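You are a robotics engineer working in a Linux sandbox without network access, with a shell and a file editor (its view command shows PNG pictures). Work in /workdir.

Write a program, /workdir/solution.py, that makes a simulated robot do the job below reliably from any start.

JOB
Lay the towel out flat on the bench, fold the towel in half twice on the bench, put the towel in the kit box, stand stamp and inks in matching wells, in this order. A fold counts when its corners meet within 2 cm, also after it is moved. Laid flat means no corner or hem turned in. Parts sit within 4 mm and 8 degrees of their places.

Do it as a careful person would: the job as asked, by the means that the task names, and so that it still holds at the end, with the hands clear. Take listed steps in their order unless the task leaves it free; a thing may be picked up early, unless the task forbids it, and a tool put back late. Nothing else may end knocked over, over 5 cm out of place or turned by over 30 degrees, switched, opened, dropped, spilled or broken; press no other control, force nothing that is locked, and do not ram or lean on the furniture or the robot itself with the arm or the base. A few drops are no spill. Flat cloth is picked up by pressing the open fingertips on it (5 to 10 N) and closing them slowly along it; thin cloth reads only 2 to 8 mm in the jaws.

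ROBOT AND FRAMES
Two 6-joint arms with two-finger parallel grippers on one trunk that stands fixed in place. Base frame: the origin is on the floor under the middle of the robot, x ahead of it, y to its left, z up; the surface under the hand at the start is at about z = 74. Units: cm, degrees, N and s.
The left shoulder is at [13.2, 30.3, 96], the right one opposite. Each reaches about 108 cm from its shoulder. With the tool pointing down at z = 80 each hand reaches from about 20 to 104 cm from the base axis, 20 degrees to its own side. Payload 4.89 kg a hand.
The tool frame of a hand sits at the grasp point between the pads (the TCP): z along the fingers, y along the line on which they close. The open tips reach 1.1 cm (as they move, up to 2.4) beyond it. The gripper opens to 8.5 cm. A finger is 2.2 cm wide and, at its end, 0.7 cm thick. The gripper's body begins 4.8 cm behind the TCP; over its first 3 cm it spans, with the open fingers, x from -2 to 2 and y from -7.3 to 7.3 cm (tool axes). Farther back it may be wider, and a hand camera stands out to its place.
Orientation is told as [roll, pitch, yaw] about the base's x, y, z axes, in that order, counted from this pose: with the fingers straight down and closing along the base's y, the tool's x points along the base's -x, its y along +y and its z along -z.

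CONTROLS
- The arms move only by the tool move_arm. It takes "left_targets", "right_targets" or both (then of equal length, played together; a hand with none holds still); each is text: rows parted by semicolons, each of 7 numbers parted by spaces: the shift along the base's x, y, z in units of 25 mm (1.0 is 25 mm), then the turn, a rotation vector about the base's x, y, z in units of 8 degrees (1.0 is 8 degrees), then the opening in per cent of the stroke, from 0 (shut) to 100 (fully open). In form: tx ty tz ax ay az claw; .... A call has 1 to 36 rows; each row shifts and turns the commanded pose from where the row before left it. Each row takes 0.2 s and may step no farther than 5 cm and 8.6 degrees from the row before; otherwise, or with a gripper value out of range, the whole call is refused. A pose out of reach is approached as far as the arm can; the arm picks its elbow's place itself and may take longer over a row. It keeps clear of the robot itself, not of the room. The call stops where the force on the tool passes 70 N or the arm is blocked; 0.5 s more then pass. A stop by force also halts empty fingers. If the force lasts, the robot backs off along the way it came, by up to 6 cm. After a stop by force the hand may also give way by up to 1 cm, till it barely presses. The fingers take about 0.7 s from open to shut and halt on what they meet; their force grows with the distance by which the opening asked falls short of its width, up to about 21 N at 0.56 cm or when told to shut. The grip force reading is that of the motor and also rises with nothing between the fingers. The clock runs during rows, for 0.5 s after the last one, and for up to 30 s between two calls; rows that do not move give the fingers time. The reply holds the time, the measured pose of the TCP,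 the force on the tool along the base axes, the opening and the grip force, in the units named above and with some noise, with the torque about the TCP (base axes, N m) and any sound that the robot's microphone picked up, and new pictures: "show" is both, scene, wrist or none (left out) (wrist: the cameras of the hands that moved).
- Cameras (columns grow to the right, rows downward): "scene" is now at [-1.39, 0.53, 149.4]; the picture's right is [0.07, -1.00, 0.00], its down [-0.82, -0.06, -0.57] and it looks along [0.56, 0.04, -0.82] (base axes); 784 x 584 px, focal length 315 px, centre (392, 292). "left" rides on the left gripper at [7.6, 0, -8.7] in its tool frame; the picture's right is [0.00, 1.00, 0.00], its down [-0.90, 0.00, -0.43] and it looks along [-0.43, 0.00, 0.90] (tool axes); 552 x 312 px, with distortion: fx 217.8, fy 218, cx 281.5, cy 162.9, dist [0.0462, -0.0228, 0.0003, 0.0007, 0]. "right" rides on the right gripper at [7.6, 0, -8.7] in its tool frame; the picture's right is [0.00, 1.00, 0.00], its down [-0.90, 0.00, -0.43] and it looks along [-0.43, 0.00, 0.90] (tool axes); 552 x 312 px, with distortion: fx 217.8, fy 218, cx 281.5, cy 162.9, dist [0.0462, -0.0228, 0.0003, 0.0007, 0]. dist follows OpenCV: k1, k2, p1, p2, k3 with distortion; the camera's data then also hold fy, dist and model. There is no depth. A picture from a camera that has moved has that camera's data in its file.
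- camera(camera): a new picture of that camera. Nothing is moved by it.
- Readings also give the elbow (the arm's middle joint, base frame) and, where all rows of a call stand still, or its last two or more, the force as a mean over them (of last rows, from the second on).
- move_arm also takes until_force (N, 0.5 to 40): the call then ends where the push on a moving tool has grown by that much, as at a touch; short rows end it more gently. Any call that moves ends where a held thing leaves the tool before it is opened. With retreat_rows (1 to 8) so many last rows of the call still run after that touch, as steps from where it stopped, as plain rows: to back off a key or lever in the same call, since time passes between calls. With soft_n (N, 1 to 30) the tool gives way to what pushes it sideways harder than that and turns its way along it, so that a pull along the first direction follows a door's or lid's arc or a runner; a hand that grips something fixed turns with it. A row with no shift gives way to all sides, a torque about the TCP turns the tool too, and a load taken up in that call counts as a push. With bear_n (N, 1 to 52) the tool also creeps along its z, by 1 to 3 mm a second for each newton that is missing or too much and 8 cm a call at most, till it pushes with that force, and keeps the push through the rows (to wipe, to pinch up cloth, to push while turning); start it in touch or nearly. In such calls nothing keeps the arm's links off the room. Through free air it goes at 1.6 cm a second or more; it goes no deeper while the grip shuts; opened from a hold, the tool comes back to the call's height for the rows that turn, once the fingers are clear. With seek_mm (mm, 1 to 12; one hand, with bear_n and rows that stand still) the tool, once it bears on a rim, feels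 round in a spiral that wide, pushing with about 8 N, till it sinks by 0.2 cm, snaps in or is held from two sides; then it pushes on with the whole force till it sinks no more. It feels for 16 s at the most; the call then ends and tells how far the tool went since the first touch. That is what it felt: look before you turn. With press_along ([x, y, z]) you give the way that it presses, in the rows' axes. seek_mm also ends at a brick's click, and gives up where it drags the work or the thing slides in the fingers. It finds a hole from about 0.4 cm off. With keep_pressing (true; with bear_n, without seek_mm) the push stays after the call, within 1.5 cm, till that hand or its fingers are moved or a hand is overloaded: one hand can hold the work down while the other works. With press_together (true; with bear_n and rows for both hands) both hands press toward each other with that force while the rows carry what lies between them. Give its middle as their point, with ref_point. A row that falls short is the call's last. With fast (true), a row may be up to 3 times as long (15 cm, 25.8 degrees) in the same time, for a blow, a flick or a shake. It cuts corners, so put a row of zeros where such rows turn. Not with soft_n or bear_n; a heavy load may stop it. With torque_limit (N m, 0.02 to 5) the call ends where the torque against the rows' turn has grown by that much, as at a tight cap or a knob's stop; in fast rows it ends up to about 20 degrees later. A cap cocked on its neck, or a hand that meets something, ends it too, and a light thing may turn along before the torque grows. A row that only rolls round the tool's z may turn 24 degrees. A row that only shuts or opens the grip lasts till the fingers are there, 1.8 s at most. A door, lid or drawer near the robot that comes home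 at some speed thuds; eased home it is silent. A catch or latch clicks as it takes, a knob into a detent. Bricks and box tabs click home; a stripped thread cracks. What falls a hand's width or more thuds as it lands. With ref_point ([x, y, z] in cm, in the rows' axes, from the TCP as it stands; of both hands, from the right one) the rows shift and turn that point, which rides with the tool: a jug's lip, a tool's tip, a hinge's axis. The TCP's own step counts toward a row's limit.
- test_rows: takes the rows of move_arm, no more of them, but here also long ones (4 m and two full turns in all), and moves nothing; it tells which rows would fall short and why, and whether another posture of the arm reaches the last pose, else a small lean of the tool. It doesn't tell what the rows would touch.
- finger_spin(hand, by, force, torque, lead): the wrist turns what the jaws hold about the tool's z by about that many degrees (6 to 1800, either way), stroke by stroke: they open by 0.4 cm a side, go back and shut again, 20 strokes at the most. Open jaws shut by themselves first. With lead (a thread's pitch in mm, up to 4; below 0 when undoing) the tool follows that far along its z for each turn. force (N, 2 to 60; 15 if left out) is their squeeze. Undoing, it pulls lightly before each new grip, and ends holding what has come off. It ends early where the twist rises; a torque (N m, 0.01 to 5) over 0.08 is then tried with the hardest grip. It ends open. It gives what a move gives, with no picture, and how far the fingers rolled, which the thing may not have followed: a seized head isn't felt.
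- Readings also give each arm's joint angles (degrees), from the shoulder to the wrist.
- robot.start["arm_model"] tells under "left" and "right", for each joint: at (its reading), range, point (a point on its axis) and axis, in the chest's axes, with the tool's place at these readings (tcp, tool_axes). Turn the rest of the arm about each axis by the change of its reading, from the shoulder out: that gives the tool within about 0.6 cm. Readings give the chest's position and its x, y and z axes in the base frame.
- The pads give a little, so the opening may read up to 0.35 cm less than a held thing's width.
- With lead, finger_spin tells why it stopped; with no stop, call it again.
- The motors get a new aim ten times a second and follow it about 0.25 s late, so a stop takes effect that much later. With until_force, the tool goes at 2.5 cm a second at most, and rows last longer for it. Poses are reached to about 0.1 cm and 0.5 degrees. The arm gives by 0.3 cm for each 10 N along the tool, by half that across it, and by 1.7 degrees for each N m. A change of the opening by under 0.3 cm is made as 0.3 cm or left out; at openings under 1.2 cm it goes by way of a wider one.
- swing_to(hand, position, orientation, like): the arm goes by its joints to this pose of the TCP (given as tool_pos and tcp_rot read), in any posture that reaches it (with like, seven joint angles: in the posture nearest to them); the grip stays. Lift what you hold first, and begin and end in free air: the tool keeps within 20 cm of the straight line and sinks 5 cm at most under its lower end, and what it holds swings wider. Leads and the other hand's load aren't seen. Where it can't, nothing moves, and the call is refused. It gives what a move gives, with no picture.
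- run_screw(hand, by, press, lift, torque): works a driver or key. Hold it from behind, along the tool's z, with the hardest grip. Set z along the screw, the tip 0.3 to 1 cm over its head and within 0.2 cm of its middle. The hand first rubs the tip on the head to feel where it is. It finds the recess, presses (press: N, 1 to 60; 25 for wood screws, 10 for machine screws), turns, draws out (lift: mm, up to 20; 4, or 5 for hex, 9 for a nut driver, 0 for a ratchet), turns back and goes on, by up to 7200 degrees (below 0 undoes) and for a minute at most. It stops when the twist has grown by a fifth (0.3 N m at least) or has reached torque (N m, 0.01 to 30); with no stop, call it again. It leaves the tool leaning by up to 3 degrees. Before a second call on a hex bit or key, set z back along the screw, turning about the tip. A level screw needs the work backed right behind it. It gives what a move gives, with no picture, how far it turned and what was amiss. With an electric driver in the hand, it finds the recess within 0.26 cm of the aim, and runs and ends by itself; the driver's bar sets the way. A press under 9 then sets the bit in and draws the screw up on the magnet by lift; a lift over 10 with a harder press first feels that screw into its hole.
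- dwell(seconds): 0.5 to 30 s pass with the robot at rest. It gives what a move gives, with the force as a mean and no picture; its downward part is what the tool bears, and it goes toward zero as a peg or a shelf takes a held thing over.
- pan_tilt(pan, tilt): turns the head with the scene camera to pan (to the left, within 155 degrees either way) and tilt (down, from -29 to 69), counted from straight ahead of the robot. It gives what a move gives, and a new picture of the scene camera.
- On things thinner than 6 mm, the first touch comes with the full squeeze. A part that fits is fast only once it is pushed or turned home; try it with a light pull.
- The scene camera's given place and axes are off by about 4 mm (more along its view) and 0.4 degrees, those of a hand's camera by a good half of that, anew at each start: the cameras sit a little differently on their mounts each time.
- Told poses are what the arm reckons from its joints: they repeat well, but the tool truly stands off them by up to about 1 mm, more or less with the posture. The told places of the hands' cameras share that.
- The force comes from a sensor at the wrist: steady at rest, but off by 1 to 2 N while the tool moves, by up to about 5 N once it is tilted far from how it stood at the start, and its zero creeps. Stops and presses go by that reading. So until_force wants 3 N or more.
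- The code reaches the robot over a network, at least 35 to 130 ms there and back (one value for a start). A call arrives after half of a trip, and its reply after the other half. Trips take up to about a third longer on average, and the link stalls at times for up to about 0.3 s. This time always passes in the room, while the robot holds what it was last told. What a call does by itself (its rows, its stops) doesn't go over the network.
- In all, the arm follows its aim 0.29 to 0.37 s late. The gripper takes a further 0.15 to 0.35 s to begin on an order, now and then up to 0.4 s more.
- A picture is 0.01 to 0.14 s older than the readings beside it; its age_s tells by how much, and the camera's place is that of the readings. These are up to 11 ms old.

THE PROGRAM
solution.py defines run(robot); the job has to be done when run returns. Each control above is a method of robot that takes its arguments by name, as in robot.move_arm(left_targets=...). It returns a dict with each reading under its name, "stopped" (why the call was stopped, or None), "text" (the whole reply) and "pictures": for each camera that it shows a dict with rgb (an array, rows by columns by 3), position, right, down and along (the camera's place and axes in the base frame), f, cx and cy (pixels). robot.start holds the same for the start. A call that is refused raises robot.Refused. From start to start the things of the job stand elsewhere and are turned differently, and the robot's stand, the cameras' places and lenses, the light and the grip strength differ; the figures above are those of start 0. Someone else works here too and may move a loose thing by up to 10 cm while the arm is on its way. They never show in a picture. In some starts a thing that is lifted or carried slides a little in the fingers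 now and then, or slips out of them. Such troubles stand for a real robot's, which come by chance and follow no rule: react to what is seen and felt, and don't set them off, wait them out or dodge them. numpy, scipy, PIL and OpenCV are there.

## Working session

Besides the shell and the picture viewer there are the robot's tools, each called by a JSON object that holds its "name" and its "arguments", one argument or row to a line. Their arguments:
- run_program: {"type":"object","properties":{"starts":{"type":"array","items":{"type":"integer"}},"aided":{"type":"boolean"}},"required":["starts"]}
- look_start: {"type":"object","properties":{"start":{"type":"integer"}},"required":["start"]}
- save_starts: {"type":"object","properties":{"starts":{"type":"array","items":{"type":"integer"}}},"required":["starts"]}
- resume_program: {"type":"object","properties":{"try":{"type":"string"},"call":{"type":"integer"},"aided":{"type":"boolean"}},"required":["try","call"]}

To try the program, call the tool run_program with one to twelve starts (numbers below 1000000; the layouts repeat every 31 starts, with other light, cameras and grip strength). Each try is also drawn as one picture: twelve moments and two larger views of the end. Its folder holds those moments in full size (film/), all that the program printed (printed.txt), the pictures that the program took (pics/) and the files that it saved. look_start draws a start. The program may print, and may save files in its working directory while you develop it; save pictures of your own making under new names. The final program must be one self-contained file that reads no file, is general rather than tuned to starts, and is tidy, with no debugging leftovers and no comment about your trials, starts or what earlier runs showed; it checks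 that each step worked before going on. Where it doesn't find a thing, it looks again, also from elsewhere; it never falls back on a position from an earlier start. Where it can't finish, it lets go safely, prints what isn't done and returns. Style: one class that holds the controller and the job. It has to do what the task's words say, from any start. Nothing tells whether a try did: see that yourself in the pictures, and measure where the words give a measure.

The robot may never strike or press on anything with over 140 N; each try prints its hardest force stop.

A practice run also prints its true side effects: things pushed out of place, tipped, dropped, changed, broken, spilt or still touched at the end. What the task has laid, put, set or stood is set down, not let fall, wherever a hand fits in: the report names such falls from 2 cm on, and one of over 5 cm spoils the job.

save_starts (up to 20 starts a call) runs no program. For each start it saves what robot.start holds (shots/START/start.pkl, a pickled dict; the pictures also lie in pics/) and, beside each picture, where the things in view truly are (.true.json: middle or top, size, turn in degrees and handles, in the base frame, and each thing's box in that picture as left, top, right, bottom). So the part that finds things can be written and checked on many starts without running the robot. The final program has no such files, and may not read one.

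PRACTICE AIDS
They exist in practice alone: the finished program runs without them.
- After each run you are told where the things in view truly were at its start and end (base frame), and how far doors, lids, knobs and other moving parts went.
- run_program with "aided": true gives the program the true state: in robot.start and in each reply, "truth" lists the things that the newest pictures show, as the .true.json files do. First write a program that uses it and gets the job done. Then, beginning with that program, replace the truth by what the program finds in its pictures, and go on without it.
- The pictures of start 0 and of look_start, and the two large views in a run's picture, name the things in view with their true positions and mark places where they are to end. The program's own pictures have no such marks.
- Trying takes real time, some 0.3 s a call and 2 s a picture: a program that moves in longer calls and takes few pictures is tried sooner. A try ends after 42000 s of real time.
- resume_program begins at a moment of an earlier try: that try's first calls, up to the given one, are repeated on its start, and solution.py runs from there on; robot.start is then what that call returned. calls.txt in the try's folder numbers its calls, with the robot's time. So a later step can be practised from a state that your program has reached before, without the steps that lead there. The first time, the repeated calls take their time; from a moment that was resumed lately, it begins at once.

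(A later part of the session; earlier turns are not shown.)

```bash
cd /workdir && cat src/50_towel_hold.py
```

```text
    # ------------------------------------------------------------------ handling cloth

    def plan_grips(self, tips, bite=BITES[0], held=None):
        """The best way to pinch a tip with each of these hands, beside those `held`; or None."""
        options = {hand: list(self.grips_on(hand, tip, bite)) for hand, tip in tips.items()}
        options.update({hand: [grip] for hand, grip in (held or {}).items()})
        return self.cheapest(options, bite + 0.8)

    def grips_on(self, hand, tip, bite):
        """The ways to pinch a tip that leave the wrist free to turn it as far as planned.

        One finger stands on the cloth and the other sweeps the tip toward it.
        """
        now, hem = self.pose(hand)[3], tip.hem
        for swing in (0, 15, -15, 30, -30, 42, -42):
            out = self.toward(self.heading(tip.out) + swing)
            across, turns, slant = self.leftward(out), np.zeros(2), 0.0
            if hem:
                slant = np.clip(np.degrees(np.arcsin(SIDE[hand] * out @ hem.left)), 0, 60)
                turns += hem.turn + self.wrap(self.heading(hem.out) - self.heading(out))
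                turns[1] += hem.way * SIDE[hand] * slant
            inset = 2.2 * np.sin(np.radians(swing)) * min(abs(swing) / 45, 1)
            middle = tip.point + inset * across - (bite - 0.8) / 2 * out
            for pose in self.stances(hand, middle, out, 2.0, bite + 0.8):
                twist = abs(self.posture(hand, pose).twist + turns).max()
                if twist < WRIST_RANGE:
                    cost = (abs(swing) / 30 + (np.hypot(*pose[4:6]) / 30) ** 2 + twist / 600
                            + abs(pose[3] - now) / 900)
                    yield SimpleNamespace(pose=pose, out=out, bite=bite, cost=cost, tip=tip, slant=slant,
                                          hung_yaw=pose[3] + turns[0], last_yaw=pose[3] + turns[1])

    def was_laid(self, tip):
        return any(self.gap(tip.point, place) < 6.5 for place in self.laid)

    def stances(self, hand, middle, out, roll, opening, ways=(1,)):
        """The poses that set both fingertips on the bench round a point, one further `out`.

        They lean across the jaws, away from the arm's base (way 1) or toward it (way -1).
        """
        feet = middle + np.outer((-1, 0, 1), (opening / 2 + 0.4) * out)
        if self.footing(feet) < 1.7:
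            return
        outward = self.leftward(out)
        outward *= np.sign(outward @ (middle - self.arms[hand].base[:2]))
        for yaw, way in product(self.heading(out) + np.array([-90, 90]), ways):
            lean, across = 0 if way > 0 else 7, way * outward
            while lean < MAX_LEAN:
                heel = min(lean / 12, 1.0) * across
                pose = self.at(middle + heel, BENCH_Z, yaw, lean * across - roll * out)
                easy = self.comfortable(hand, self.shifted(pose, z=BENCH_Z + 2))
                if easy and self.headroom(pose, opening) > 0.5:
                    yield self.unwound(hand, pose)
                lean += 7 if easy or way < 0 or not lean else 2

    def close_up(self, grips):
        """For each hand, a closer look at the tip that it is about to pinch."""
        poses = {hand: self.viewpoint(hand, grip.tip.point - grip.tip.out, 22, [grip.pose[3]])
                 for hand, grip in grips.items()}
        self.travel(poses, over=BENCH_Z + 8, opening=STROKE)
        return {hand: self.same_tip(self.silhouette([self.picture(hand)], grip.tip.point, 13, 0.07),
                                    grip.tip) for hand, grip in grips.items()}

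    def same_tip(self, shape, tip, within=4.0):
        """A tip seen before, moved to where a closer view shows it."""
        tips = [other for other in (self.tips_of(shape) if shape else [])
                if self.gap(other.point, tip.point) < within and other.out @ tip.out > 0.2]
        if not tips:
            raise RuntimeError("the towel is not where it was")
        same = min(tips, key=lambda other: other.blunt + self.gap(other.point, tip.point) / 3)
        return self.changed(tip, point=same.point, out=tip.out if same.out @ tip.out > 0.85 else same.out)

    def pinch(self, grips, thickness=0.0):
        """Press the open fingertips on the cloth and shut them, the inner one staying in place."""
        self.touch_down({hand: grip.pose for hand, grip in grips.items()},
                        {hand: grip.bite + 0.8 for hand, grip in grips.items()})
        force, rows = (10, 10) if thickness else (8, 7)
        self.stroke({hand: grip.out for hand, grip in grips.items()}, 0.0, force, (4, rows, 3),
                    thickness)
        self.lift(grips, 1.5, step=1.0)

    def touch_down(self, poses, openings):
        """Bring the hands over these poses and lower each until its fingertips rest there."""
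        self.opening.update(openings)
        self.travel({hand: self.shifted(pose, z=BENCH_Z + 2.8) for hand, pose in poses.items()},
                    over=BENCH_Z + 9)
        self.settle(poses)

    def settle(self, poses):
        for hand, pose in poses.items():
            self.move({hand: [self.shifted(pose, z=BENCH_Z - 1.2)]}, step=0.4, ease=1, until_force=3.5)

    def stroke(self, ways, opening, force, timing, thickness=0.0):
        """Bear on the cloth and move the jaws, one finger staying put and one going its way.

        `timing` counts the rows before, during and after the jaws' motion.
        """
        before, during, after = timing
        rows = {}
        for hand, way in ways.items():
            widths = np.linspace(self.opening[hand], opening, during + 1)
            widths = np.pad(widths, (before, after), "edge")
            shifts = widths / 2 - 0.005 * (-1) ** np.arange(len(widths))
            sinking = self.shortening(np.maximum(widths, widths[0]))
            changes = np.column_stack([np.outer(shifts, way), -sinking, 0 * widths,
                                       -np.outer(self.roll_over(thickness, widths), way)])
            rows[hand] = self.rows_along(hand, self.pose(hand) + changes - changes[0])
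            rows[hand][:, 6] = 100 * widths[1:] / STROKE
            self.opening[hand] = opening
        if self.send(rows, bear_n=force)["stopped"] and during > 3:
            self.opening.update({hand: self.width(hand) for hand in ways})
            self.stroke(ways, opening, force, (before, during - 2, after), thickness)

    @staticmethod
    def roll_over(step, opening):
        """The roll that sets the outer fingertip lower than the inner one by this step."""
        return np.minimum(np.degrees(step / (opening + 0.7)), 16 * abs(step))

    @staticmethod
    def shortening(opening):
        """How far the fingertips draw back as the jaws open."""
        return 1.3 * (np.maximum(opening, 0) / STROKE) ** 2.5

    def lift(self, hands, by, **options):
        return self.move({hand: [self.raised(self.pose(hand), by)] for hand in hands}, **options)

    def holding(self):
        return [hand for hand in HANDS if self.opening[hand] == 0 and self.width(hand) > 0.06]

    def carry(self, paths, **options):
        """A move with cloth in the hands, which must still be there afterwards."""
        self.go(paths, **options)
        if set(paths) - set(self.holding()):
            raise RuntimeError("the towel slipped from a hand")

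    def laying_pose(self, hand, point, z, yaw, out):
        """A pose for setting an edge down with the fingers sloping along the cloth."""
        other, now = OTHER[hand], self.posture(hand, self.pose(hand)).twist
        beside = self.shifted(self.risen(other, z), point - self.pose(hand)[:2], z)
        for slope in (35, 28, 20, 10, 0):
            pose = self.leaned(hand, self.at(point, z, yaw, -slope * out))
            twist = now + self.wrap(self.posture(hand, pose).twist - now)
            excess = twist - np.clip(twist, -WRIST_RANGE, WRIST_RANGE)
            pose[3] -= excess
            if (abs(excess) < 12 and not self.posture(hand, pose).cramped
                    and not self.overhang(hand, self.shifted(pose, 2.5 * out))
                    and self.room_between({hand: pose, other: beside}) > ARM_GAP
                    and min(self.headroom(self.shifted(pose, by), 1.6) for by in (0, 2 * out)) > 0.7):
                break
        return pose

    def release(self, outs, draw=3.5):
        """Open the hands and draw them out from under the cloth."""
        self.set_jaws(outs, 1.6)
        poses = {hand: self.pose(hand) for hand in outs}
        self.move({hand: [self.shifted(pose, (draw - 1) * outs[hand], pose[2] + 0.5),
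                          self.shifted(pose, draw * outs[hand], pose[2] + 3),
                          self.at(pose[:2] + draw * outs[hand], BENCH_Z + 8, pose[3])]
                   for hand, pose in poses.items()}, step=2.5)
        self.shake_off(outs)

    def release_corners(self, hem, ahead):
        """Let go of two laid corners; one whose tip is doubled under is left standing."""
        outs = {hand: self.toward(self.pose(hand)[3] + 90) for hand in HANDS}
        outs = {hand: hem.way * np.sign(out @ ahead) * out for hand, out in outs.items()}
        self.laid = [self.pose(hand)[:2] + 1.3 * outs[hand] for hand in HANDS]
        tucked = [hand for hand in HANDS if self.width(hand) > DOUBLED and hem.way == hem.side]
        if tucked:
            self.move({hand: [self.at(self.pose(hand)[:2] + 0.7 * outs[hand], BENCH_Z + 0.5,
                                      self.pose(hand)[3])] for hand in tucked})
        self.release({hand: out * (hand not in tucked) for hand, out in outs.items()})

    def shake_off(self, hands):
        """Open wide before rising, so that no cloth stays draped on a finger."""
        self.set_jaws(hands, STROKE)
        self.lift(hands, 5)

    def put_down(self):
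        """Lower whatever cloth is held onto the bench and take the hands away."""
        poses = {hand: self.pose(hand) for hand in self.holding()}
        if any(pose[2] > BENCH_Z + (20 if self.elbow_room(pose[:2]) > 22 else 5) for pose in poses.values()):
            self.heap(max(poses, key=self.width))
        elif poses:
            self.move({hand: [self.shifted(pose, z=max(self.ground(pose, 3.0), BENCH_Z) + 3)]
                       for hand, pose in poses.items()}, step=3.0)
        self.set_jaws(HANDS, 3.0)
        self.move({hand: [self.risen(hand, BENCH_Z + 8)] for hand in HANDS})
        self.shake_off(HANDS)

    def heap(self, hand):
        """Carry the towel in one hand to the nearest free part of the bench, and lower it there."""
        pose, points = self.risen(hand, BENCH_Z + 52), self.bench.grid.points[..., :2]
        cost = np.linalg.norm(points - pose[:2], axis=2)
        cost += 9 * np.maximum(16 - np.minimum(self.bench.clear, self.bench.inside), 0)
        for arm in (self.arms["left"], self.arms[hand]):
            cost += 9 * np.maximum(abs(np.linalg.norm(points - arm.base[:2], axis=2) - 65) - 25, 0)
        self.towel_near = points.reshape(-1, 2)[cost.argmin()]
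        path = [pose, *(self.at(self.towel_near, z, pose[3]) for z in (pose[2], BENCH_Z + 4))]
        self.set_jaws([OTHER[hand]], STROKE)
        self.make_way(hand, path)
        self.move({hand: path}, step=3.0, ease=6)

    # ------------------------------------------------------------------ laying the towel flat

    def lay_flat(self):
        """Work on the towel until its outline is the whole rectangle, and give that outline.

        What is folded on top is scooped outward; what is tucked under comes on top when the
        towel is turned over.
        """
        areas, tolerance = [], 0.95
        for _ in range(30):
            try:
                shape = self.find_towel()
                if self.lies_open(shape):
                    shape, flat = self.smooth_out(shape, tolerance)
                    if flat:
                        return self.square_up(shape)
                    tolerance = min(tolerance + 0.05, 1.3)
                areas.append(shape.area)
                stuck = len(areas) > 4 and max(areas[-4:]) < 1.03 * max(areas[:-4])
                pairs = [] if stuck and shape.area < 0.9 * TOWEL_AREA else self.likely_pairs(shape)
                if (pairs and pairs[0].doubt < 3 and not self.best_pair(pairs[:1])
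                        and any(self.tug(shape, tip) for tip in pairs[0].ends)):
                    continue
                grips = self.best_pair(pairs)
                if grips:
                    self.spread(grips)
                else:
                    areas = []
                    self.draw_out(shape)
            except RuntimeError:
                self.put_down()
        raise RuntimeError("the towel would not lie flat")

    def lies_open(self, shape):
        sides, corners = self.misfit(shape, TOWEL_SHORT, TOWEL_LONG)
        return sides < 3.6 and corners < 4.2

    def draw_out(self, shape):
        """Take the likeliest corner in the left hand and trail the towel out from it."""
        def cost(grip):
            return (grip.tip.angle / 30 + 0.3 * grip.cost + 2 * self.misses_at(grip.tip)
                    - self.gap(grip.tip.point, shape.centre) / 8)

        grips = [grip for tip in self.tips_of(shape) if self.clearance(tip.point) > 1.5
                 for grip in self.grips_on("left", tip, BITES[0])]
        if grips:
            self.take({"left": min(grips, key=cost)}, (3.4, 4.2, 5.4))
            self.trail()
        else:
            self.fetch(shape)

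    def fetch(self, shape):
        """Take the towel by its middle and set it down where its corners can be got at."""
        grips = [SimpleNamespace(hand=hand, pose=pose, out=out, bite=6.0)
                 for hand in HANDS for out in self.toward(np.arange(0, 180, 30)).T
                 for pose in self.stances(hand, shape.centre, out, 0.0, 6.8)]
        grip = min(grips, key=lambda grip: np.hypot(*grip.pose[4:6]) + abs(grip.pose[3]) / 30, default=None)
        if grip is None:
            raise RuntimeError("the towel is out of reach")
        self.make_way(grip.hand, [grip.pose, self.raised(grip.pose, 45)])
        self.pinch({grip.hand: grip})
        self.lift([grip.hand], 45, step=3.0)
        self.put_down()

    def misses_at(self, tip):
        return sum(self.gap(tip.point, point) < 3 for point in self.misses)

    def take(self, grips, bites=BITES):
        """Look closely and pinch, again where a hand gets no firm hold.  Gives the grips made."""
        held = {}
        for bite in bites:
            self.misses += [grip.tip.point for hand, grip in grips.items() if hand not in held]
            tips = self.close_up({hand: grip for hand, grip in grips.items() if hand not in held})
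            grips = self.plan_grips(tips, bite, held) or self.plan_grips(
                {hand: self.changed(tip, point=tip.point - tip.out) for hand, tip in tips.items()}, bite, held)
            if grips is None:
                self.misses += 3 * [tip.point for tip in tips.values()]
                break
            self.pinch({hand: grips[hand] for hand in tips})
            held = {hand: grip for hand, grip in grips.items() if self.width(hand) > FIRM}
            if len(held) == len(grips):
                self.misses = []
                return grips
            self.release({hand: grip.out for hand, grip in grips.items() if hand not in held})
        raise RuntimeError("a corner could not be pinched")

    def trail(self):
        """Let the towel hang from the left hand, then lay it in a line toward the right one."""
        def merit(line):
            spans = {hand: np.linalg.norm(line - arm.base[:2], axis=1)
                     for hand, arm in self.arms.items()}
            room = np.minimum(self.clearance(line), self.on_bench(line) + 1) - TRAIL_WIDTHS
            return 0.25 * self.gap(line[0], line[-1]) + min(
                2, room.min(), 90 - spans["left"][0], 95 - spans["left"][-1], 95 - spans["right"][-1])

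        heads = [self.on_site(ahead, left) for ahead in (-9, -4, 1, 6) for left in (-29, -25, -21)]
        ways = [length * self.toward(self.site.angle + turn)
                for turn in (90, 80, 100, 70, 110, 60, 50) for length in (57, 52, 46)]
        tail, *_, head = max((np.linspace(head + way, head, len(TRAIL_WIDTHS))
                              for way in ways for head in heads), key=merit)
        start = self.pose("left")
        yaw = start[3] + np.clip(self.wrap(self.heading(head - tail) + 90 - start[3], 180), -60, 60)
        yaw = np.clip(yaw, -130, 110)
        high = BENCH_Z + TOWEL_DIAGONAL + 8
        rise = [self.shifted(start, z=high), self.at(tail, high, yaw), self.at(tail, high - 8, yaw)]
        self.make_way("left", rise + [self.at(head, BENCH_Z + 1.5, yaw)])
        self.carry({"left": rise}, step=4.0, ease=6)
        self.carry({"left": [self.at(head, BENCH_Z + 1.5, yaw)]}, step=3.0, ease=5)
        self.release({"left": self.unit(head - tail)})
        self.towel_near, self.laid = self.site.centre, [head]

    def plan_pair(self, tips, way):
        """Grips on the two ends of what may be a hem, to lay it near or far; or None."""
        left = self.unit(tips["left"].point - tips["right"].point)
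        ahead = -self.leftward(left)
        side = FAR if (tips["left"].out + tips["right"].out) @ ahead > 0 else NEAR
        hem = SimpleNamespace(left=left, out=side * ahead, side=side, way=way,
                              turn=self.wrap(self.heading(self.site.left) - self.heading(left)))
        return self.plan_grips({hand: self.changed(tip, hem=hem) for hand, tip in tips.items()})

    def doubt(self, shape, first, second):
        """How unlikely two tips are to be the ends of a long hem or, less useful, of a diagonal."""
        span, share = self.gap(first.point, second.point), shape.area / TOWEL_AREA
        beside = (shape.outline - first.point) @ self.leftward(self.unit(second.point - first.point))
        as_hem = (max(TOWEL_LONG - 4 - span, 3 * (span - TOWEL_LONG - 0.5), 0) / 4
                  + max(min(beside.max(), -beside.min()) - 3, 0) / (16 if share > 0.5 else 6)
                  + 1.6 * (0.7 - self.runs_with_weave(shape, first.point, second.point))
                  + 2 * (share < 0.33))
        as_diagonal = 1.7 + 2 * (share > 0.5) + max(TOWEL_DIAGONAL - 7 - span, 0) / 4
        return min(as_hem, as_diagonal) + sum(0.8 * tip.blunt + 0.2 * self.misses_at(tip)
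                                              for tip in (first, second))

    def likely_pairs(self, shape):
        """Pairs of tips to spread the towel by, the most promising first; rather not those just laid."""
        pairs, wide_open = [], shape.area > 0.65 * TOWEL_AREA
        for ends in combinations([tip for tip in self.tips_of(shape) if tip.angle < 147], 2):
            first, second = (tip.point for tip in ends)
            if (self.gap(first, second) > TOWEL_SHORT + 3
                    or wide_open and abs((first - second) @ self.site.left) > TOWEL_SHORT - 2):
                nearness = (shape.centre - (first + second) / 2) @ self.site.ahead
                doubt = self.doubt(shape, *ends) + wide_open * nearness / 20
                pairs.append(SimpleNamespace(ends=ends, doubt=doubt + 1.5 * all(map(self.was_laid, ends))))
        return sorted(pairs, key=lambda pair: pair.doubt)

    def best_pair(self, pairs):
        """Grips on the most promising pair of tips that the hands can take; or None."""
        best, least = None, 4.5
        for pair in pairs:
            for left, right in permutations(pair.ends):
                if pair.doubt > least or self.unit(left.point - right.point) @ self.site.left < -0.2:
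                    continue
                grips = self.plan_pair({"left": left, "right": right}, NEAR)
                if grips:
                    cost = pair.doubt + 0.1 * sum(grip.cost for grip in grips.values())
                    if cost < least:
                        best, least = grips, cost
        return best

    def tug(self, shape, tip):
        """Draw a tip toward the site if no hand has room or reach for it.  True if that was done."""
        reach = min(self.gap(tip.point, arm.base) for arm in self.arms.values())
        if (self.elbow_room(tip.point + tip.out) > 3 and reach < 95) or self.misses_at(tip) > 1:
            return False
        self.misses.append(tip.point)
        way = self.unit(self.site.centre - tip.point)
        for depth, share, hand in product((13, 9), (0.0, 0.5, 1.0), HANDS):
            track = tip.point + depth * self.unit((1 - share) * way - share * tip.out) + np.outer((0, 6), way)
            if (cv2.pointPolygonTest(np.float32(shape.outline), tuple(track[0]), True) > 3
                    and self.elbow_room(track).min() > 3 and self.shove({hand: track})):
                return True
        return False

    def tauten(self, most, shares):
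        """Draw the hands apart until the cloth pulls.  Gives the span at which it is just taut."""
        across = (self.pose("left") - self.pose("right"))[:2]
        extra = most * self.unit(across) - across
        self.move({hand: [self.shifted(self.pose(hand), SIDE[hand] * share * extra)]
                   for hand, share in shares.items()},
                  step=0.4 * max(shares.values()) ** 1.5, ease=1, until_force=3)
        return self.gap(*map(self.pose, HANDS)) - 1.2

    def spread(self, grips):
        """Hang the towel from two corners, pull it taut, and lay it on the site."""
        grips = self.take(grips)
        hem, starts = grips["left"].tip.hem, {hand: self.pose(hand) for hand in HANDS}
        span = self.gap(*starts.values()) - 1.5
        aside, paths = min(span - TOWEL_LONG + 5, 0) / 2, {}
        for hand, grip in grips.items():
            hung = self.at(self.on_site(0, aside + SIDE[hand] * span / 2), BENCH_Z, grip.hung_yaw)
            paths[hand] = self.arc(starts[hand], hung, ((0.2, 20), (1, TOWEL_SHORT + 4)))
        self.carry(paths, step=3.5, ease=6)
        span = self.tauten(TOWEL_DIAGONAL, {"left": 1.0, "right": 0.0})
        if self.holding() == ["left"] or (span < TOWEL_SHORT and len(self.holding()) == 2):
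            self.set_jaws(["right"], STROKE)
            self.trail()
            return
        berth = self.berth(grips, span)
        self.fling(grips, span, berth)
        for hand, grip in grips.items():
            places = berth.middle + SIDE[hand] * np.outer(np.arange(span / 2, 12, -0.5), berth.left)
            out = -self.toward(self.heading(berth.ahead) - SIDE[hand] * grip.slant)
            place = next((place for place in places if self.elbow_room(place + 3 * out) > 2.6), places[-1])
            last = self.laying_pose(hand, place, BENCH_Z + 1.0, grip.last_yaw + berth.turn, out)
            free = self.clearance(np.linspace(self.pose(hand), last, 12)[4:]).min() > 2.0
            paths[hand] = self.arc(self.pose(hand), last, ((0.89, 3.0) if free else (1, 8.0), (1, 1.0)))
        self.carry(paths, step=2.5, ease=3)
        self.release_corners(hem, berth.ahead)
        self.towel_near = self.site.centre
        if span < TOWEL_LONG and hem.side == FAR:
            self.iron([SimpleNamespace(point=place, size=1.0, out=self.unit(SIDE[hand] * berth.left - berth.ahead))
                       for hand, place in zip(HANDS, self.laid)])

    def berth(self, grips, span):
        """Where to lay the line between the hands: a hem on the site, a diagonal where it has room."""
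        def placed(drop, turn=0, ahead=0, left=0):
            angle = self.site.angle + turn
            return SimpleNamespace(middle=self.on_site(ahead, left) + (PAD_SHORT - drop) * self.toward(angle),
                                   ahead=self.toward(angle), left=self.toward(angle + 90), turn=turn, drop=drop)

        def trouble(berth):
            margins = []
            for hand, grip in grips.items():
                tips = berth.middle + [SIDE[hand] * (span / 2 + 2.5) * berth.left,
                                       SIDE[hand] * 9 * berth.left + berth.drop * berth.ahead]
                twist = self.posture(hand, self.at(tips[0], BENCH_Z, 0.0)).twist + grip.last_yaw + berth.turn
                margins += [*self.elbow_room(tips) - 4, (WRIST_RANGE - abs(twist)) / 2,
                            *0.6 * (102 - np.linalg.norm(tips - self.arms[hand].base[:2], axis=1))]
            return np.exp(-0.6 * np.array(margins)).sum() + abs(berth.turn) / 60

        if span < TOWEL_LONG:
            return placed(TOWEL_SHORT - 2.2)
        return min((placed(TOWEL_AREA / TOWEL_DIAGONAL, *change)
                    for change in product(range(-28, 15, 7), range(-6, 10, 3), range(-6, 10, 3))), key=trouble)

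    def fling(self, grips, span, berth):
        """Swing the hanging towel out and back down, so that its free hem lands trailing."""
        reach = min(berth.drop + 6.5, self.bench.depth - 8 - berth.middle @ self.bench.back)
        paths = {}
        for hand, grip in grips.items():
            place = berth.middle + reach * berth.ahead + SIDE[hand] * (span - 0.6) / 2 * berth.left
            farthest = self.allowed(hand, self.at(place, BENCH_Z + berth.drop + 4.3, grip.hung_yaw + berth.turn))
            paths[hand] = [self.raised(self.shifted(farthest, ahead * berth.ahead), up) for ahead, up in FLING]
        self.carry({hand: path[:1] for hand, path in paths.items()}, step=3.0, ease=5)
        self.play({hand: self.pose(hand) + path[1:] - path[0] for hand, path in paths.items()},
                  [1] * (len(FLING) - 1), fast=True)
```

```bash
cd /workdir && for s in 156 182; do echo == $s; grep ">> " runs/145_start$s/log.txt | grep -E "K |SWEPT|PLAN|ERR" | cut -c1-220; done; ls runs | tail -3
```

```text
== 156
>> PLAN brink [64.6, 15.3, -3.4]>[58,19,0] c3.7 sense 1/0 span 43.1 drop 14.9 [-90,0,0,0] [-90,0,0,0]
>> K f1.see 145 [[-0.7,0.3,1.3],[-0.8,0.8,0.7]] | 1.1/1.5 | top 1.7 w 8.47 4.52
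>> K f1.see 149 [[-0.7,0.3,1.3],[-0.8,0.8,0.7]] | 1.1/1.5 | top 1.7 w 8.47 8.53
>> K start 150 BO [43.6, -4.6, 0.0] rel [[-0.7,0.3,1.3],[0.0,47.0,1.6],[0.8,46.2,0.9]] | 47.0/47.0 top 1.7 0.51 w 8.47 8.53
>> SWEPT 157 0.23
>> K w0 159 BO [43.6, -4.6, 0.0] rel [[-0.7,0.3,1.2],[-5.3,36.0,2.6],[5.6,43.7,2.5]] | 44.1/44.1 top 16.3 0.39 w 0.23 8.53
>> K w1 161 BO [43.6, -4.6, 0.0] rel [[-0.7,0.3,1.3],[-7.7,22.3,1.5],[-5.5,23.5,0.4]] | 24.1/24.1 top 16.6 0.35 w 0.23 8.53
>> K w2 163 BO [43.6, -4.6, 0.0] rel [[-0.7,0.3,1.2],[-2.2,7.2,1.6],[-1.5,9.7,0.6]] | 9.8/9.8 top 16.6 0.3 w 0.23 8.53
>> K w3 165 BO [43.7, -4.6, 0.0] rel [[-0.9,0.1,0.0],[0.5,-1.8,0.2],[-0.8,0.5,0.2]] | 2.6/2.6 top 3.5 0.26 w 0.23 8.53
>> K f2.see 174 BO [43.7, -4.6, 0.0] rel [[-0.9,0.1,0.0],[0.5,-1.8,0.2],[-0.8,0.5,0.2]] | 2.6/2.6 top 2.1 0.26 w 8.53 8.53
>> PLAN wall [58.1, 6.7, -0.9]>[59,-28,-90] c1.3 sense 1/1 span 19.2 drop 14.9 [-90,0,9,0] [90,0,0,10]
>> SWEPT 187 0.32 0.2
>> K bx.pin 187 len -0.1  0.7 -0.7  0.5 out -0.8 -0.8  0.8 -1.2 at 14.6 20.8 z  0.0  0.0  0.2  0.3 | 2.4/2.4 | top 2.1 w 0.2 0.32
>> K bx.hang 189 len  3.1  1.9 -1.9 -2.1 out -2.3 -1.7  1.7 -0.1 at 17.3 19.6 | 24.8/25.1 | top 22.2 w 0.17 0.23
>> K bx.see 198 BO [72.4, -3.7, 0.0] rel [[1.3,-0.7,0.1],[-27.0,-10.5,0.5],[-25.4,-10.2,0.5]] | 29.9/30.0 top 5.4 0.36 w 8.53 8.53
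== 182
>> PLAN brink [66.8, 30.6, 0.1]>[58,29,0] c3.4 sense 1/0 span 42.9 drop 14.9 [-90,0,0,0] [-90,0,0,0]
>> K f1.see 145 [[-0.6,0.2,0.5],[-0.1,-0.0,0.1]] | 0.6/0.8 | top 0.9 w 8.47 4.51
>> K f1.see 149 [[-0.6,0.2,0.5],[-0.1,-0.0,0.1]] | 0.6/0.8 | top 0.9 w 8.47 8.52
>> K start 150 BO [43.4, 5.3, 0.0] rel [[-0.6,0.2,0.5],[-0.3,47.2,0.1],[-0.2,47.2,0.0]] | 47.2/47.2 top 0.9 0.51 w 8.47 8.52
>> SWEPT 157 0.24
>> K w0 159 BO [43.4, 5.3, 0.0] rel [[-0.6,0.3,0.4],[-1.5,36.1,2.8],[0.8,36.6,1.7]] | 36.6/36.6 top 17.7 0.36 w 0.24 8.52
>> K w1 161 BO [43.4, 5.3, 0.0] rel [[-0.6,0.3,0.4],[-5.0,23.1,4.5],[-4.6,24.6,4.1]] | 25.0/25.4 top 19.1 0.32 w 0.24 8.52
>> K w2 163 BO [43.4, 5.3, 0.0] rel [[-0.6,0.3,0.4],[0.1,9.0,2.2],[-0.7,10.9,1.9]] | 10.9/11.1 top 17.7 0.29 w 0.19 8.52
>> K w3 165 BO [43.4, 5.3, 0.0] rel [[-0.7,0.2,0.4],[1.6,-0.5,0.6],[0.7,0.8,2.2]] | 2.4/2.4 top 3.4 0.26 w 0.19 8.52
>> K f2.see 174 BO [43.4, 5.3, 0.0] rel [[-0.7,0.3,0.4],[1.6,-0.4,0.6],[0.7,0.8,2.2]] | 2.4/2.4 top 2.3 0.27 w 8.47 8.52
>> PLAN wall [57.8, 17.1, -0.1]>[59,-19,-90] c1.0 sense 1/1 span 19.2 drop 14.9 [-90,0,0,10] [90,0,0,10]
>> SWEPT 187 0.65 0.72
>> K bx.pin 187 len  0.5  1.2 -1.2 -0.1 out -0.1 -0.3  0.3 -1.0 at 14.1 20.9 z  0.0  0.3  0.5  2.1 | 2.5/2.5 | top 2.3 w 0.72 0.65
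>> K bx.hang 189 len  2.8  2.4 -2.4 -2.7 out -3.2 -2.6  2.6  2.0 at 17.7 17.5 | 20.5/21.1 | top 22.1 w 0.19 0.24
>> K bx.see 197 BO [66.8, 6.9, 0.0] rel [[0.5,-0.1,0.1],[-19.6,-10.9,0.5],[-18.9,-11.1,2.3]] | 22.8/22.8 top 5.9 0.36 w 8.47 5.04
145_start223
145_start94
145_start97
```

```bash
cd /workdir && for r in 141 142; do for d in runs/${r}_*; do grep -h ">> K f2" $d/log.txt | grep -v start | cut -c6-125 | sed "s/| top.* w/w/" | head -3; done; done | head -70
```

```text
f2.pin 185 len -0.1  0.3 -0.3 -0.1 out -0.1  0.1 -0.1 -2.0 at 20.8 15.4 z  0.2  0.0  0.0  0.2 | 41.7/41.7 w 0.
f2.hang 187 len -1.4 -0.4  0.4 -1.1 out -1.5  0.2 -0.2  0.4 at 22.6 15.2 | 5.0/5.0 w 0.29 0.32
f2.see 192 len -1.2 -0.4  0.4 -0.9 out -0.0  0.1 -0.1  0.6 at 22.3 15.1 z  0.0  0.2  0.0  0.7 | 1.7/1.7 w 8.47
f2.pin 113 len  0.3 -0.4  0.4 -1.3 out -2.7 -0.4  0.4  0.0 at 21.0 15.4 z  0.1  0.0  0.0  0.2 | 42.9/42.9 w 0.
f2.hang 115 len -4.6 -1.4  1.4 -5.1 out  2.7 -1.1  1.1  4.5 at 26.2 10.8 | 10.1/11.9 w 0.35 0.2
f2.see 122 len -4.4 -1.4  1.4 -4.6 out  3.7 -1.1  1.1  5.6 at 26.0 10.7 z  0.0  0.0 -0.5  0.0 | 12.4/12.5 w 8.
f2.pin 172 len -0.6  0.2 -0.2  0.1 out  0.8  0.4 -0.4 -0.3 at 21.0 15.8 z  1.1  0.0  0.0  0.5 | 42.4/42.4 w 0.
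f2.hang 174 len -1.6 -0.0  0.0 -0.1 out  1.0 -0.1  0.1  0.1 at 22.7 15.9 | 3.6/3.9 w 0.53 0.43
f2.see 182 len -1.9 -0.1  0.1  0.2 out  1.5 -0.2  0.2  0.4 at 21.5 16.9 z  0.0  0.1  0.2  0.7 | 2.4/2.5 w 8.52
f2.pin 161 len -0.0  0.3 -0.3  0.3 out -0.6 -1.0  1.0 -0.9 at 19.9 15.7 z  0.6  1.0  0.0  0.2 | 40.4/40.4 w 0.
f2.hang 163 len -1.4 -0.5  0.5  1.0 out -0.0 -1.0  1.0 -0.2 at 21.8 14.3 | 2.4/3.1 w 0.32 0.29
f2.see 168 len -1.9  0.1 -0.1  0.3 out  0.2 -0.8  0.9 -0.2 at 21.7 15.9 z  0.0  0.0  0.0  0.4 | 2.3/2.4 w 8.51
f2.pin 153 len -1.0  0.1 -0.1 -0.3 out  0.1 -0.3  0.3  0.6 at 20.9 16.5 z  1.3  0.0  0.0  0.1 | 41.9/41.9 w 0.
f2.hang 155 len -2.1 -0.1  0.1 -0.4 out  1.5 -0.1  0.1  0.5 at 22.8 16.3 | 2.0/2.9 w 0.23 0.39
f2.see 160 len -1.6 -0.1  0.1  0.1 out  1.5 -0.1  0.1  0.3 at 22.3 16.7 z  0.0  0.1  0.3  0.4 | 2.2/2.2 w 8.51
f2.pin 162 len -1.1  0.1 -0.1 -0.7 out  1.4  0.0 -0.0 -0.5 at 20.9 15.8 z  0.8  0.1  0.3  1.2 | 41.7/41.7 w 0.
f2.hang 164 len -1.2  0.0  0.0 -1.0 out  0.9 -0.3  0.3  0.3 at 22.6 15.7 | 2.8/2.9 w 0.36 0.36
f2.see 169 len -0.9 -0.1  0.1 -0.7 out  0.8 -0.3  0.3  0.1 at 22.1 16.5 z  0.0  0.1  0.5  1.4 | 1.4/1.6 w 8.52
f2.pin 163 len  0.1 -0.2  0.2 -0.6 out  0.0  0.0 -0.0 -0.3 at 21.1 16.0 z  0.7  0.6  0.2  0.7 | 42.4/42.4 w 0.
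f2.hang 165 len -0.9  0.1 -0.1 -1.1 out  0.5 -0.1  0.1  0.5 at 22.7 15.6 | 2.5/2.5 w 0.41 0.41
f2.see 170 len -0.6 -0.1  0.1 -0.9 out  0.3 -0.2  0.1  0.3 at 22.2 16.3 z  0.0  0.0  0.5  1.0 | 1.0/1.4 w 8.53
f2.pin 135 len -0.3 -0.3  0.3 -0.2 out  0.1  0.2 -0.2 -0.6 at 21.2 16.0 z  0.2  0.0  0.0  0.9 | 42.5/42.5 w 0.
f2.hang 137 len -3.2 -1.2  1.2 -3.4 out  3.2  2.4 -2.4  4.3 at 25.0 12.1 | 15.3/15.4 w 0.4 0.24
f2.see 144 len -3.7  0.3 -0.3 -4.0 out  5.1  1.9 -1.9  5.6 at 25.8 11.2 z  0.1  0.3  0.0  0.7 | 13.4/13.4 w 8.
f2.pin 129 len -0.0 -0.5  0.5 -0.5 out  0.5  0.3 -0.3 -0.3 at 21.3 16.0 z  0.1  0.0  0.0  0.3 | 43.2/43.2 w 0.
f2.hang 131 len -3.8 -0.3  0.3 -4.2 out  3.6 -0.4  0.4  4.2 at 26.1 11.5 | 10.5/11.5 w 0.23 0.35
f2.see 136 len -7.4  0.0  0.0 -3.9 out  0.4  1.1 -1.0  3.7 at 25.8 12.3 z  0.0  0.0  0.1  0.0 | 12.8/12.8 w 8.
f2.pin 145 len -0.3 -0.1  0.1 -0.3 out  0.0  0.2 -0.2 -0.2 at 21.2 15.9 z  0.2  0.0  0.0  1.0 | 42.4/42.4 w 0.
f2.hang 147 len -0.4 -0.1  0.1 -0.6 out -0.5 -0.2  0.2  0.2 at 22.5 15.5 | 3.4/3.4 w 0.36 0.41
f2.see 155 len -1.1 -0.2  0.1 -0.1 out  0.1 -0.2  0.2  0.2 at 21.4 16.4 z  0.0  0.0  0.1  1.4 | 1.2/1.7 w 8.52
f2.pin 134 len -0.2 -0.3  0.3 -0.1 out  0.1 -0.0  0.0  0.1 at 21.3 15.9 z  0.2  0.0  0.0  0.9 | 42.7/42.7 w 0.
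f2.hang 136 len -1.2 -0.9  0.9 -1.1 out  1.1  0.7 -0.7  0.8 at 23.0 15.2 | 2.6/3.3 w 0.29 0.4
f2.see 141 len -1.0 -1.0  1.0 -0.6 out  1.0  0.7 -0.7  0.5 at 22.9 15.6 z  0.0  0.5  0.2  0.9 | 2.6/2.6 w 8.51
f2.pin 140 len -0.2 -0.5  0.5 -0.3 out  0.3  0.2 -0.2 -0.6 at 21.4 15.5 z  0.1  0.0  0.0  1.6 | 43.1/43.1 w 0.
f2.hang 142 len -3.9  0.2 -0.2 -3.9 out  5.7 -0.1  0.1  5.7 at 25.6 10.2 | 9.2/10.1 w 0.4 0.23
f2.see 149 len -3.3  0.5 -0.5 -3.5 out  5.6 -0.4  0.4  5.4 at 25.3 10.3 z  0.0  0.0  0.0  1.1 | 9.5/9.5 w 8.48
f2.pin 159 len  0.2  0.1 -0.1 -0.7 out  1.0  1.0 -1.0 -1.4 at 21.1 15.2 z  0.6  0.4  0.0  1.6 | 42.4/42.4 w 0.
f2.hang 161 len -0.3  0.0 -0.0 -1.2 out  1.7  1.0 -1.0 -1.1 at 22.4 15.0 | 5.3/5.4 w 0.4 0.48
f2.see 166 len -0.9 -0.0  0.0 -0.6 out  1.9  1.0 -1.0 -1.5 at 20.7 16.6 z  0.0  0.0  0.7  2.0 | 3.4/4.0 w 8.51
f2.pin 131 len -0.3 -0.6  0.6 -0.2 out  0.6  0.3 -0.3 -0.3 at 21.4 16.1 z  0.1  0.0  0.0  1.1 | 43.1/43.1 w 0.
f2.hang 133 len -0.7 -0.9  0.9 -0.6 out  1.3  0.7 -0.7  0.6 at 22.8 15.4 | 2.1/2.7 w 0.24 0.36
f2.see 138 len -0.8 -1.1  1.1 -0.1 out  1.3  0.9 -0.9 -0.2 at 22.3 16.4 z  0.0  0.2  0.0  1.4 | 2.9/2.9 w 8.52
f2.pin 137 len -0.2  0.0 -0.0 -0.3 out  0.2 -0.3  0.3  0.5 at 21.5 15.5 z  0.2  0.2  0.0  0.4 | 43.0/43.0 w 0.
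f2.hang 139 len -3.9  0.1 -0.1 -3.6 out  6.8 -0.5  0.5  6.6 at 25.4  9.6 | 11.7/12.2 w 0.24 0.48
f2.see 147 len -4.3  0.0 -0.1 -2.7 out  6.6 -0.5  0.5  6.6 at 23.9 10.4 z  0.3  0.0  0.3  0.2 | 11.6/11.6 w 8.
```

```bash
cd /workdir && cat src/55_smooth.py && sed -n '/def choose_site/,/^    def [a-z_]*(self.*\bxxx/p' src/30_survey.py | head -60
```

```text
    # ------------------------------------------------------------------ smoothing

    def smooth_out(self, shape, tolerance):
        """Sweep out turned edges while that helps.  Gives the outline, and whether it is flat."""
        if not self.well_placed(shape) and self.slide(shape):
            shape = self.find_towel()
        totals = [np.inf, np.inf]
        while True:
            shape = self.scan(shape)
            if not self.lies_open(shape):
                return shape, False
            flaws = [flaw for flaw in self.flaws_of(shape) if flaw.size > 0.75]
            flat = all(flaw.size < tolerance for flaw in flaws)
            totals.append(sum(flaw.size for flaw in flaws))
            if not flaws or totals[-1] > 0.8 * totals[-2 if flat else -3]:
                return shape, flat
            self.iron(flaws)

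    def square_up(self, shape):
        """Stretch the shorter diagonal of a towel that is pulled askew.  Gives its new outline."""
        for _ in range(3):
            corners = self.box_round(shape).corners
            short, long = sorted((corners[[0, 2]], corners[[1, 3]]), key=lambda ends: self.gap(*ends))
            skew, way = self.gap(*long) - self.gap(*short), self.unit(short[0] - short[1])
            if skew < 0.6 or not any(
                    self.shove({hand: end + SIDE[hand] * np.outer([-inset, 0.45 + 0.4 * skew - inset], way)
                                for hand, end in zip(HANDS, short)}, rows=5) for inset in (4.5, 8, 12)):
                break
            shape = self.scan(shape)
        return shape

    def well_placed(self, shape):
        """Whether an open towel lies clear on the bench, with room for the hands at its corners."""
        room = min(self.clearance(shape.outline).min(), self.on_bench(shape.outline).min() - 1)
        return self.gap(shape.centre, self.site.centre) < 1.5 or (
            room > 1.0 and all(self.plan_pair(pair, -side) for side, pair in self.corners_of(shape).items()))

    def flaws_of(self, shape):
        """Where an open towel's corners and sides should end, which way, and how much they lack."""
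        box = self.box_round(shape)
        lacks = np.maximum(np.tile([TOWEL_SHORT, TOWEL_LONG], 2) - box.sides - 0.6, 0)
        for i, (corner, size) in enumerate(zip(box.corners, box.missing)):
            along = self.unit(box.corners[i - 3] - corner)
            out = -self.leftward(along)
            crease = shape.outline[np.linalg.norm(shape.outline - corner, axis=1) < 1.1 * size + 0.1]
            yield SimpleNamespace(point=corner, size=size,
                                  out=self.unit(corner - crease.mean(axis=0) + 0.3 * (out - along)))
            way, notch = ((shape.outline - corner) @ np.column_stack([along, -out])).T
            lack = np.interp(way, [0, box.sides[i]], [lacks[i - 1], lacks[i - 3]])
            ends = np.linspace(5, box.sides[i] - 5, 3 + i % 2)
            for first, last in zip(ends, ends[1:]):
                own = (way > first) & (way < last) & (notch < 12)
                worst = np.argmax(np.where(own, notch - 0.05 * abs(way - (first + last) / 2), -np.inf))
                yield SimpleNamespace(point=corner + way[worst] * along + lack[worst] * out, out=out,
                                      size=0.7 * (notch[worst] + lack[worst]))

    def pressings(self, hand, points):
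        """The ways for the shut fingertips to go from point to point on the bench without turning."""
        now, heading = self.pose(hand)[3], self.heading(points[1] - points[0])
        lean = 1.05 * max((self.leaned(hand, self.at(point, BENCH_Z + 2, 0.0))[4:6] for point in points),
                          key=np.linalg.norm)
        for turn in (-90, 90, 0, 180):
            pose = self.unwound(hand, self.at(points[0], BENCH_Z, heading + turn, lean))
            pose[2] += abs(self.turn_of(pose).as_matrix()[2, :2]) @ FINGERTIP_HALVES
            last = self.shifted(pose, points[1] - points[0])
            if all(self.comfortable(hand, end, 0.4) and self.headroom(end, 0.0) > 0.6
                   for end in (pose, last)):
                yield SimpleNamespace(pose=pose, last=last,
                                      cost=(turn % 180 == 0) + abs(pose[3] - now) / 300)

    def iron(self, flaws):
        """Share flaws out between the hands, and work on two at a time where there is room."""
        queues = {hand: [] for hand in HANDS}
        for flaw in flaws:
            leftish = (flaw.point - self.site.centre) @ self.site.left > 0
            for hand in HANDS if leftish else HANDS[::-1]:
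                stands = list(self.ironing_stands(hand, flaw))
                if stands:
                    queues[hand].append(stands)
                    break
        while any(queues.values()):
            options = {hand: queue[0] for hand, queue in queues.items() if queue}
            stands = self.cheapest(options, STROKE) or self.cheapest(dict([options.popitem()]), STROKE)
            self.iron_at(stands)
            for hand in stands:
                queues[hand].pop(0)

    def ironing_stands(self, hand, flaw):
        """The poses in which a hand's wide open fingers straddle a turned edge."""
        crease, behind = flaw.point - flaw.size * flaw.out, max(3.7 - flaw.size, flaw.size - 1.2)
        for swing in (0, 20, -20, 38, -38):
            out = self.toward(self.heading(flaw.out) + swing)
            for pose in self.stances(hand, crease - behind * out, out, 0.0, 6.0):
                cost = abs(swing) + np.hypot(*pose[4:6]) + abs(pose[3] - self.pose(hand)[3]) / 30
                yield SimpleNamespace(pose=pose, out=out, cost=cost, flaw=flaw)

    def iron_at(self, stands):
        """Pin the cloth with one finger, and sweep it outward with the other."""
        roll = self.roll_over(-HOVER, 1.2)
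        self.touch_down({hand: stand.pose - [*3.0 * stand.out, 0, 0, *roll * stand.out]
                         for hand, stand in stands.items()}, dict.fromkeys(stands, 1.2))
        self.stroke({hand: stand.out for hand, stand in stands.items()}, 7.2, 5, (1, 8, 4), -HOVER)
        self.lift(stands, 7, step=1.5, opening=STROKE)

    def slide(self, shape):
        """Press on both ends of the open towel and slide it onto the site.  False if it can't."""
        corners = self.box_round(shape).corners
        middle, left = corners.mean(axis=0), self.unit([1, 1, -1, -1] @ corners)
        leading = np.sign((self.site.centre - middle) @ self.site.ahead)
        for lead, half in product((9 * leading, 0, -9 * leading), (18, 13)):
            if self.shove({hand: [middle - lead * self.leftward(left) + SIDE[hand] * half * left,
                                  self.on_site(lead, SIDE[hand] * half)] for hand in HANDS}):
                self.laid = [self.on_site(*np.array([-self.leftward(left), left]) @ (place - middle))
                             for place in self.laid]
                self.towel_near = self.site.centre
                return True
        return False

    def shove(self, tracks, rows=13):
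        """Press shut fingertips on the cloth and slide them from point to point, if the arms can."""
        stands = self.cheapest({hand: list(self.pressings(hand, track)) for hand, track in tracks.items()}, 0.0)
        if stands:
            self.travel({hand: self.raised(stand.pose, 0.9) for hand, stand in stands.items()},
                        over=BENCH_Z + 8, opening=0.0)
            self.play({hand: self.pose(hand) + np.outer([0, 1, 1], stand.last - stand.pose)
                       for hand, stand in stands.items()}, [4, rows, 1], bear_n=4, press_along=[0, 0, -1])
            self.lift(stands, 7)
        return bool(stands)
    def choose_site(self):
        """The free part of the bench where both hands get at the spread towel best."""
        centres = self.bench.grid.points[::2, ::2, :2].reshape(-1, 2)
        centres = centres[np.minimum(self.clearance(centres), self.on_bench(centres)) > 16]
        if not len(centres):
            raise RuntimeError("there is no room to spread the towel")
        best = None
        for angle in range(-45, 46, 5):
            ahead, left = self.toward(angle), self.toward(angle + 90)
            outline = centres[:, None] + PATCH * [TOWEL_LONG, TOWEL_SHORT] @ [left, ahead]
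            margins = [self.clearance(outline).min(axis=1) - 1.5,
                       self.on_bench(outline).min(axis=1) - 3.5,
                       self.bench.depth - (outline @ self.bench.back).max(axis=1) - 7.0]
            for hand in HANDS:
                side = centres + SIDE[hand] * (TOWEL_LONG / 2 - 1) * left
                near, far = (side + way * (TOWEL_SHORT / 2 - 1) * ahead for way in (-1, 1))
                x, y = (near - self.arms[hand].base[:2]).T
                margins += [self.clearance(near) - 4.0, 31 + 29 * SIDE[hand] * np.arctan2(y, x)]
                margins += [0.6 * (103.0 - np.linalg.norm(corner - self.arms[hand].base[:2], axis=1))
                            for corner in (near, far)]
            score = -np.exp(-0.6 * np.array(margins)).sum(axis=0) - 1e-4 * abs(angle)
            if best is None or score.max() > best.score:
                best = SimpleNamespace(score=score.max(), centre=centres[score.argmax()],
                                       ahead=ahead, left=left, angle=float(angle))
        return best

    def on_site(self, ahead, left):
        return self.site.centre + ahead * self.site.ahead + left * self.site.left
```

```bash
cd /workdir && cp dev/v.py dev/v145.py && sed -n '/^13[6-9] /p;/^14[0-1] /p;/^15[2-8] /p;/^16[4-8] /p' runs/145_start182/log.txt | cut -c1-170; for l in 0 16 18 22 7 17 5 29 11 12 8; do for d in runs/1[34]*; do s=${d##*start}; if [ $((s%31)) = $l ]; then echo "L$l $(grep -h -E '@site|>> PLAN' $d/log.txt | head -2 | cut -c4-60 | tr '\n' ' ')"; fi; done | grep PLAN | tail -1; done; sed -n '/def find_towel/,/def box_round/p' src/40_towel_see.py | head -70; cat tmp/sm.py
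```

```text
136 t303 r713 fold_lengthwise/lift_and_lay/settle  r[58.4,7.3,74.4,-90.1,-0.1,-0.3] F[0.2,0.4,0.9] w0.24 stopped in row 5 (right hand): the force on the tool changed by a
137 t305 r726 fold_lengthwise/lift_and_lay/stroke  l[60.6,50.7,74.0,-89.8,-0.1,-0.0] F[0.1,0.1,1.1] w4.51 r[60.5,7.2,74.0,-90.0,-0.3,-0.2] F[-0.5,0.7,1.3] w4.56 
138 t307 r730 fold_lengthwise/lift_and_lay/lift  l[60.6,50.7,79.0,-89.8,0.0,0.0] F[0.3,0.2,-0.3] w4.49 r[60.6,7.2,78.9,-90.0,-0.2,-0.2] F[-0.5,0.3,-0.8] w4.51 
139 t307 r731 fold_lengthwise/lift_and_lay left 
140 t307 r732 fold_lengthwise/lift_and_lay right 
141 t310 r733 fold_lengthwise/lift_and_lay  l[60.6,62.7,87.0,-89.9,-0.0,0.3] F[0.7,0.0,0.3] w4.49 r[60.6,-4.8,87.0,-90.0,-0.2,-0.2] F[0.1,0.4,-1.5] w4.51 
152 t330 r748 travel  l[60.4,50.8,80.0,-89.9,0.0,0.0] F[0.3,-0.1,0.1] w4.01 
153 t332 r749   l[60.4,50.7,77.5,-89.9,-2.5,-0.3] F[0.3,0.5,-0.1] w4.01 
154 t335 r753 settle  l[60.4,50.7,74.0,-90.4,-2.7,0.2] F[-0.5,-0.5,1.8] w4.01 stopped in row 12 (left hand): the force on the tool changed by as much as was asked; the 
155 t335 r754  left 
156 t339 r769 stroke  l[58.5,50.7,74.2,-90.5,-2.7,0.2] F[3.6,-0.2,11.3] w0.24 
157 t339 r770  left 
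158 t344 r790 carry  l[50.0,38.0,89.5,-44.7,-20.7,18.4] F[-1.1,1.8,-0.9] w0.24 
164 t354 r842 carry  l[58.3,7.3,76.0,89.9,-0.0,-0.1] F[-0.1,0.1,0.3] w0.19 
165 t354 r843  scene 
166 t354 r844  left 
167 t355 r850 set_jaws  l[58.3,7.3,76.0,89.9,-0.1,-0.1] F[0.1,-0.5,0.4] w2.21 
168 t357 r854 lift  l[58.3,7.3,82.0,89.9,-0.1,-0.1] F[0.5,0.0,-0.9] w2.23 
L0 @site [84.  2.] 0.0 PLAN swing [85.0, 1.9, 1.9]>[70,-2,-178] c12.6 sense -1/0 
L16 @site [88.  3.] 0.0 PLAN swing [89.5, 2.9, 1.4]>[93,-12,-29] c26.5 sense 1/0  
L18 @site [87.  4.] 0.0 PLAN swing [88.6, 4.3, 2.5]>[72,-2,-178] c30.8 sense -1/0 
L22 @site [89.  2.] 0.0 PLAN swing [90.6, 2.5, 3.3]>[74,-3,-177] c32.3 sense -1/0 
L7 @site [69. 24.] 0.0 PLAN swing [68.5, 24.5, 0.7]>[48,24,-179] c5.2 sense -1/0 
L29 @site [70. -5.] 0.0 PLAN brink [70.6, -3.0, 3.2]>[63,-3,0] c2.8 sense 1/0 spa 
L11 @site [77.  5.] 0.0 PLAN swing [77.0, 5.1, -1.4]>[63,4,-181] c6.5 sense -1/0  
    def find_towel(self, distance=52):
        """The whole outline of the towel, from as many pictures as that takes."""
        near = self.towel_near
        for _ in range(2):
            pictures, target = [], near + [0.0, (distance - 36) / 2]
            for _ in range(4):
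                pictures.append(self.look_at(target, distance))
                shape = self.silhouette(pictures, near, 55, 0.15)
                if shape is None or shape.cut.sum() < 4:
                    break
                hidden = shape.outline[shape.cut]
                worst = max(hidden, key=lambda p: min(self.gap(p, one.position) for one in pictures))
                target = 0.7 * worst + 0.3 * shape.centre
            if shape is not None:
                self.towel_near = shape.centre
                return shape
            near = self.map_room().towel
        raise RuntimeError("the towel was not found")

    def overhead(self, hand, point, yaw):
        """The pose whose camera stands straight above a point, or as nearly as the arm allows."""
        outward = self.unit(point - self.arms[hand].base[:2])
        for strain in range(50):
            pose = self.at(point, 0.0, yaw, 3 * min(strain, 12) * outward)
            pose[:3] = np.append(point - max(strain - 12, 0) * outward, BENCH_Z + 25)
            pose[:3] -= self.turn_of(pose).apply(CAMERA_MOUNT)
            if self.posture(hand, pose).spare > 1.2:
                break
        return pose

    def scan(self, shape):
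        """An outline seen anew from above its corners, where raised cloth can't hide a gap."""
        pictures, hands_at = [], self.pose("left")[:2] + self.pose("right")[:2]
        for pair in sorted(self.corners_of(shape).values(),
                           key=lambda pair: self.gap(pair["left"].point + pair["right"].point, hands_at)):
            self.travel({hand: self.overhead(hand, corner.point + corner.aside, self.site.angle - 90 * SIDE[hand])
                         for hand, corner in pair.items()}, opening=STROKE)
            pictures += map(self.picture, HANDS)
        seen = self.silhouette(pictures, shape.centre, 40, 0.1)
        if seen and not seen.cut.any():
            return seen
        shape = self.find_towel()
        return self.silhouette(pictures + shape.pictures, shape.centre, 40, 0.1) or shape

    def box_round(self, shape):
import sys,os; sys.path[:0]=['.','tmp','dev']
import fake, solution as S, numpy as np
j=fake.fake(int(sys.argv[2])); j.__class__=S.Dev; j.n=0; j.idx=0; j.leg=1; j.state['time']=0; exec(S.VARS[int(sys.argv[1])][1],vars(S)); S.log=lambda *a:a[0].startswith(('>> P','>> S')) and print(*a)
e=-j.bench.edges[2][1]; m=np.array([e+11.6,j.site.centre[1]])
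sh=fake.shp(j,m,np.array([0,1.]),47.3,17.2); j.shape=sh; j.find_towel=lambda *a:sh
j.truth={'towel':dict(own_corners=[[*m+[-8.6,s*23.6],74.1] for s in(1,-1,-1,1)],top_z=75,lies_open=1)}; j.inner=np.array([1,1,0,0],bool); j.phase='f1'
j.ends={h:j.at(m+[6.3,S.SIDE[h]*21.4],75,-90) for h in S.HANDS}
j.holding=lambda:[h for h in S.HANDS if j.opening[h]==0]; j.checked=lambda s,*a:s; j.keep=lambda *a:0; S.see=lambda *a:0
_c=j.go
def go(p,**k):
    _c(p,**k); print({h:(np.round(j.pose(h)).astype(int).tolist(),round(j.posture(h,j.pose(h)).twist),round(j.posture(h,j.pose(h)).knuckle[0])) for h in p},round(j.room_between({h:j.pose(h) for h in S.HANDS},1.)))
j.go=go
S.second(j,j.second_crease(sh,90))
```

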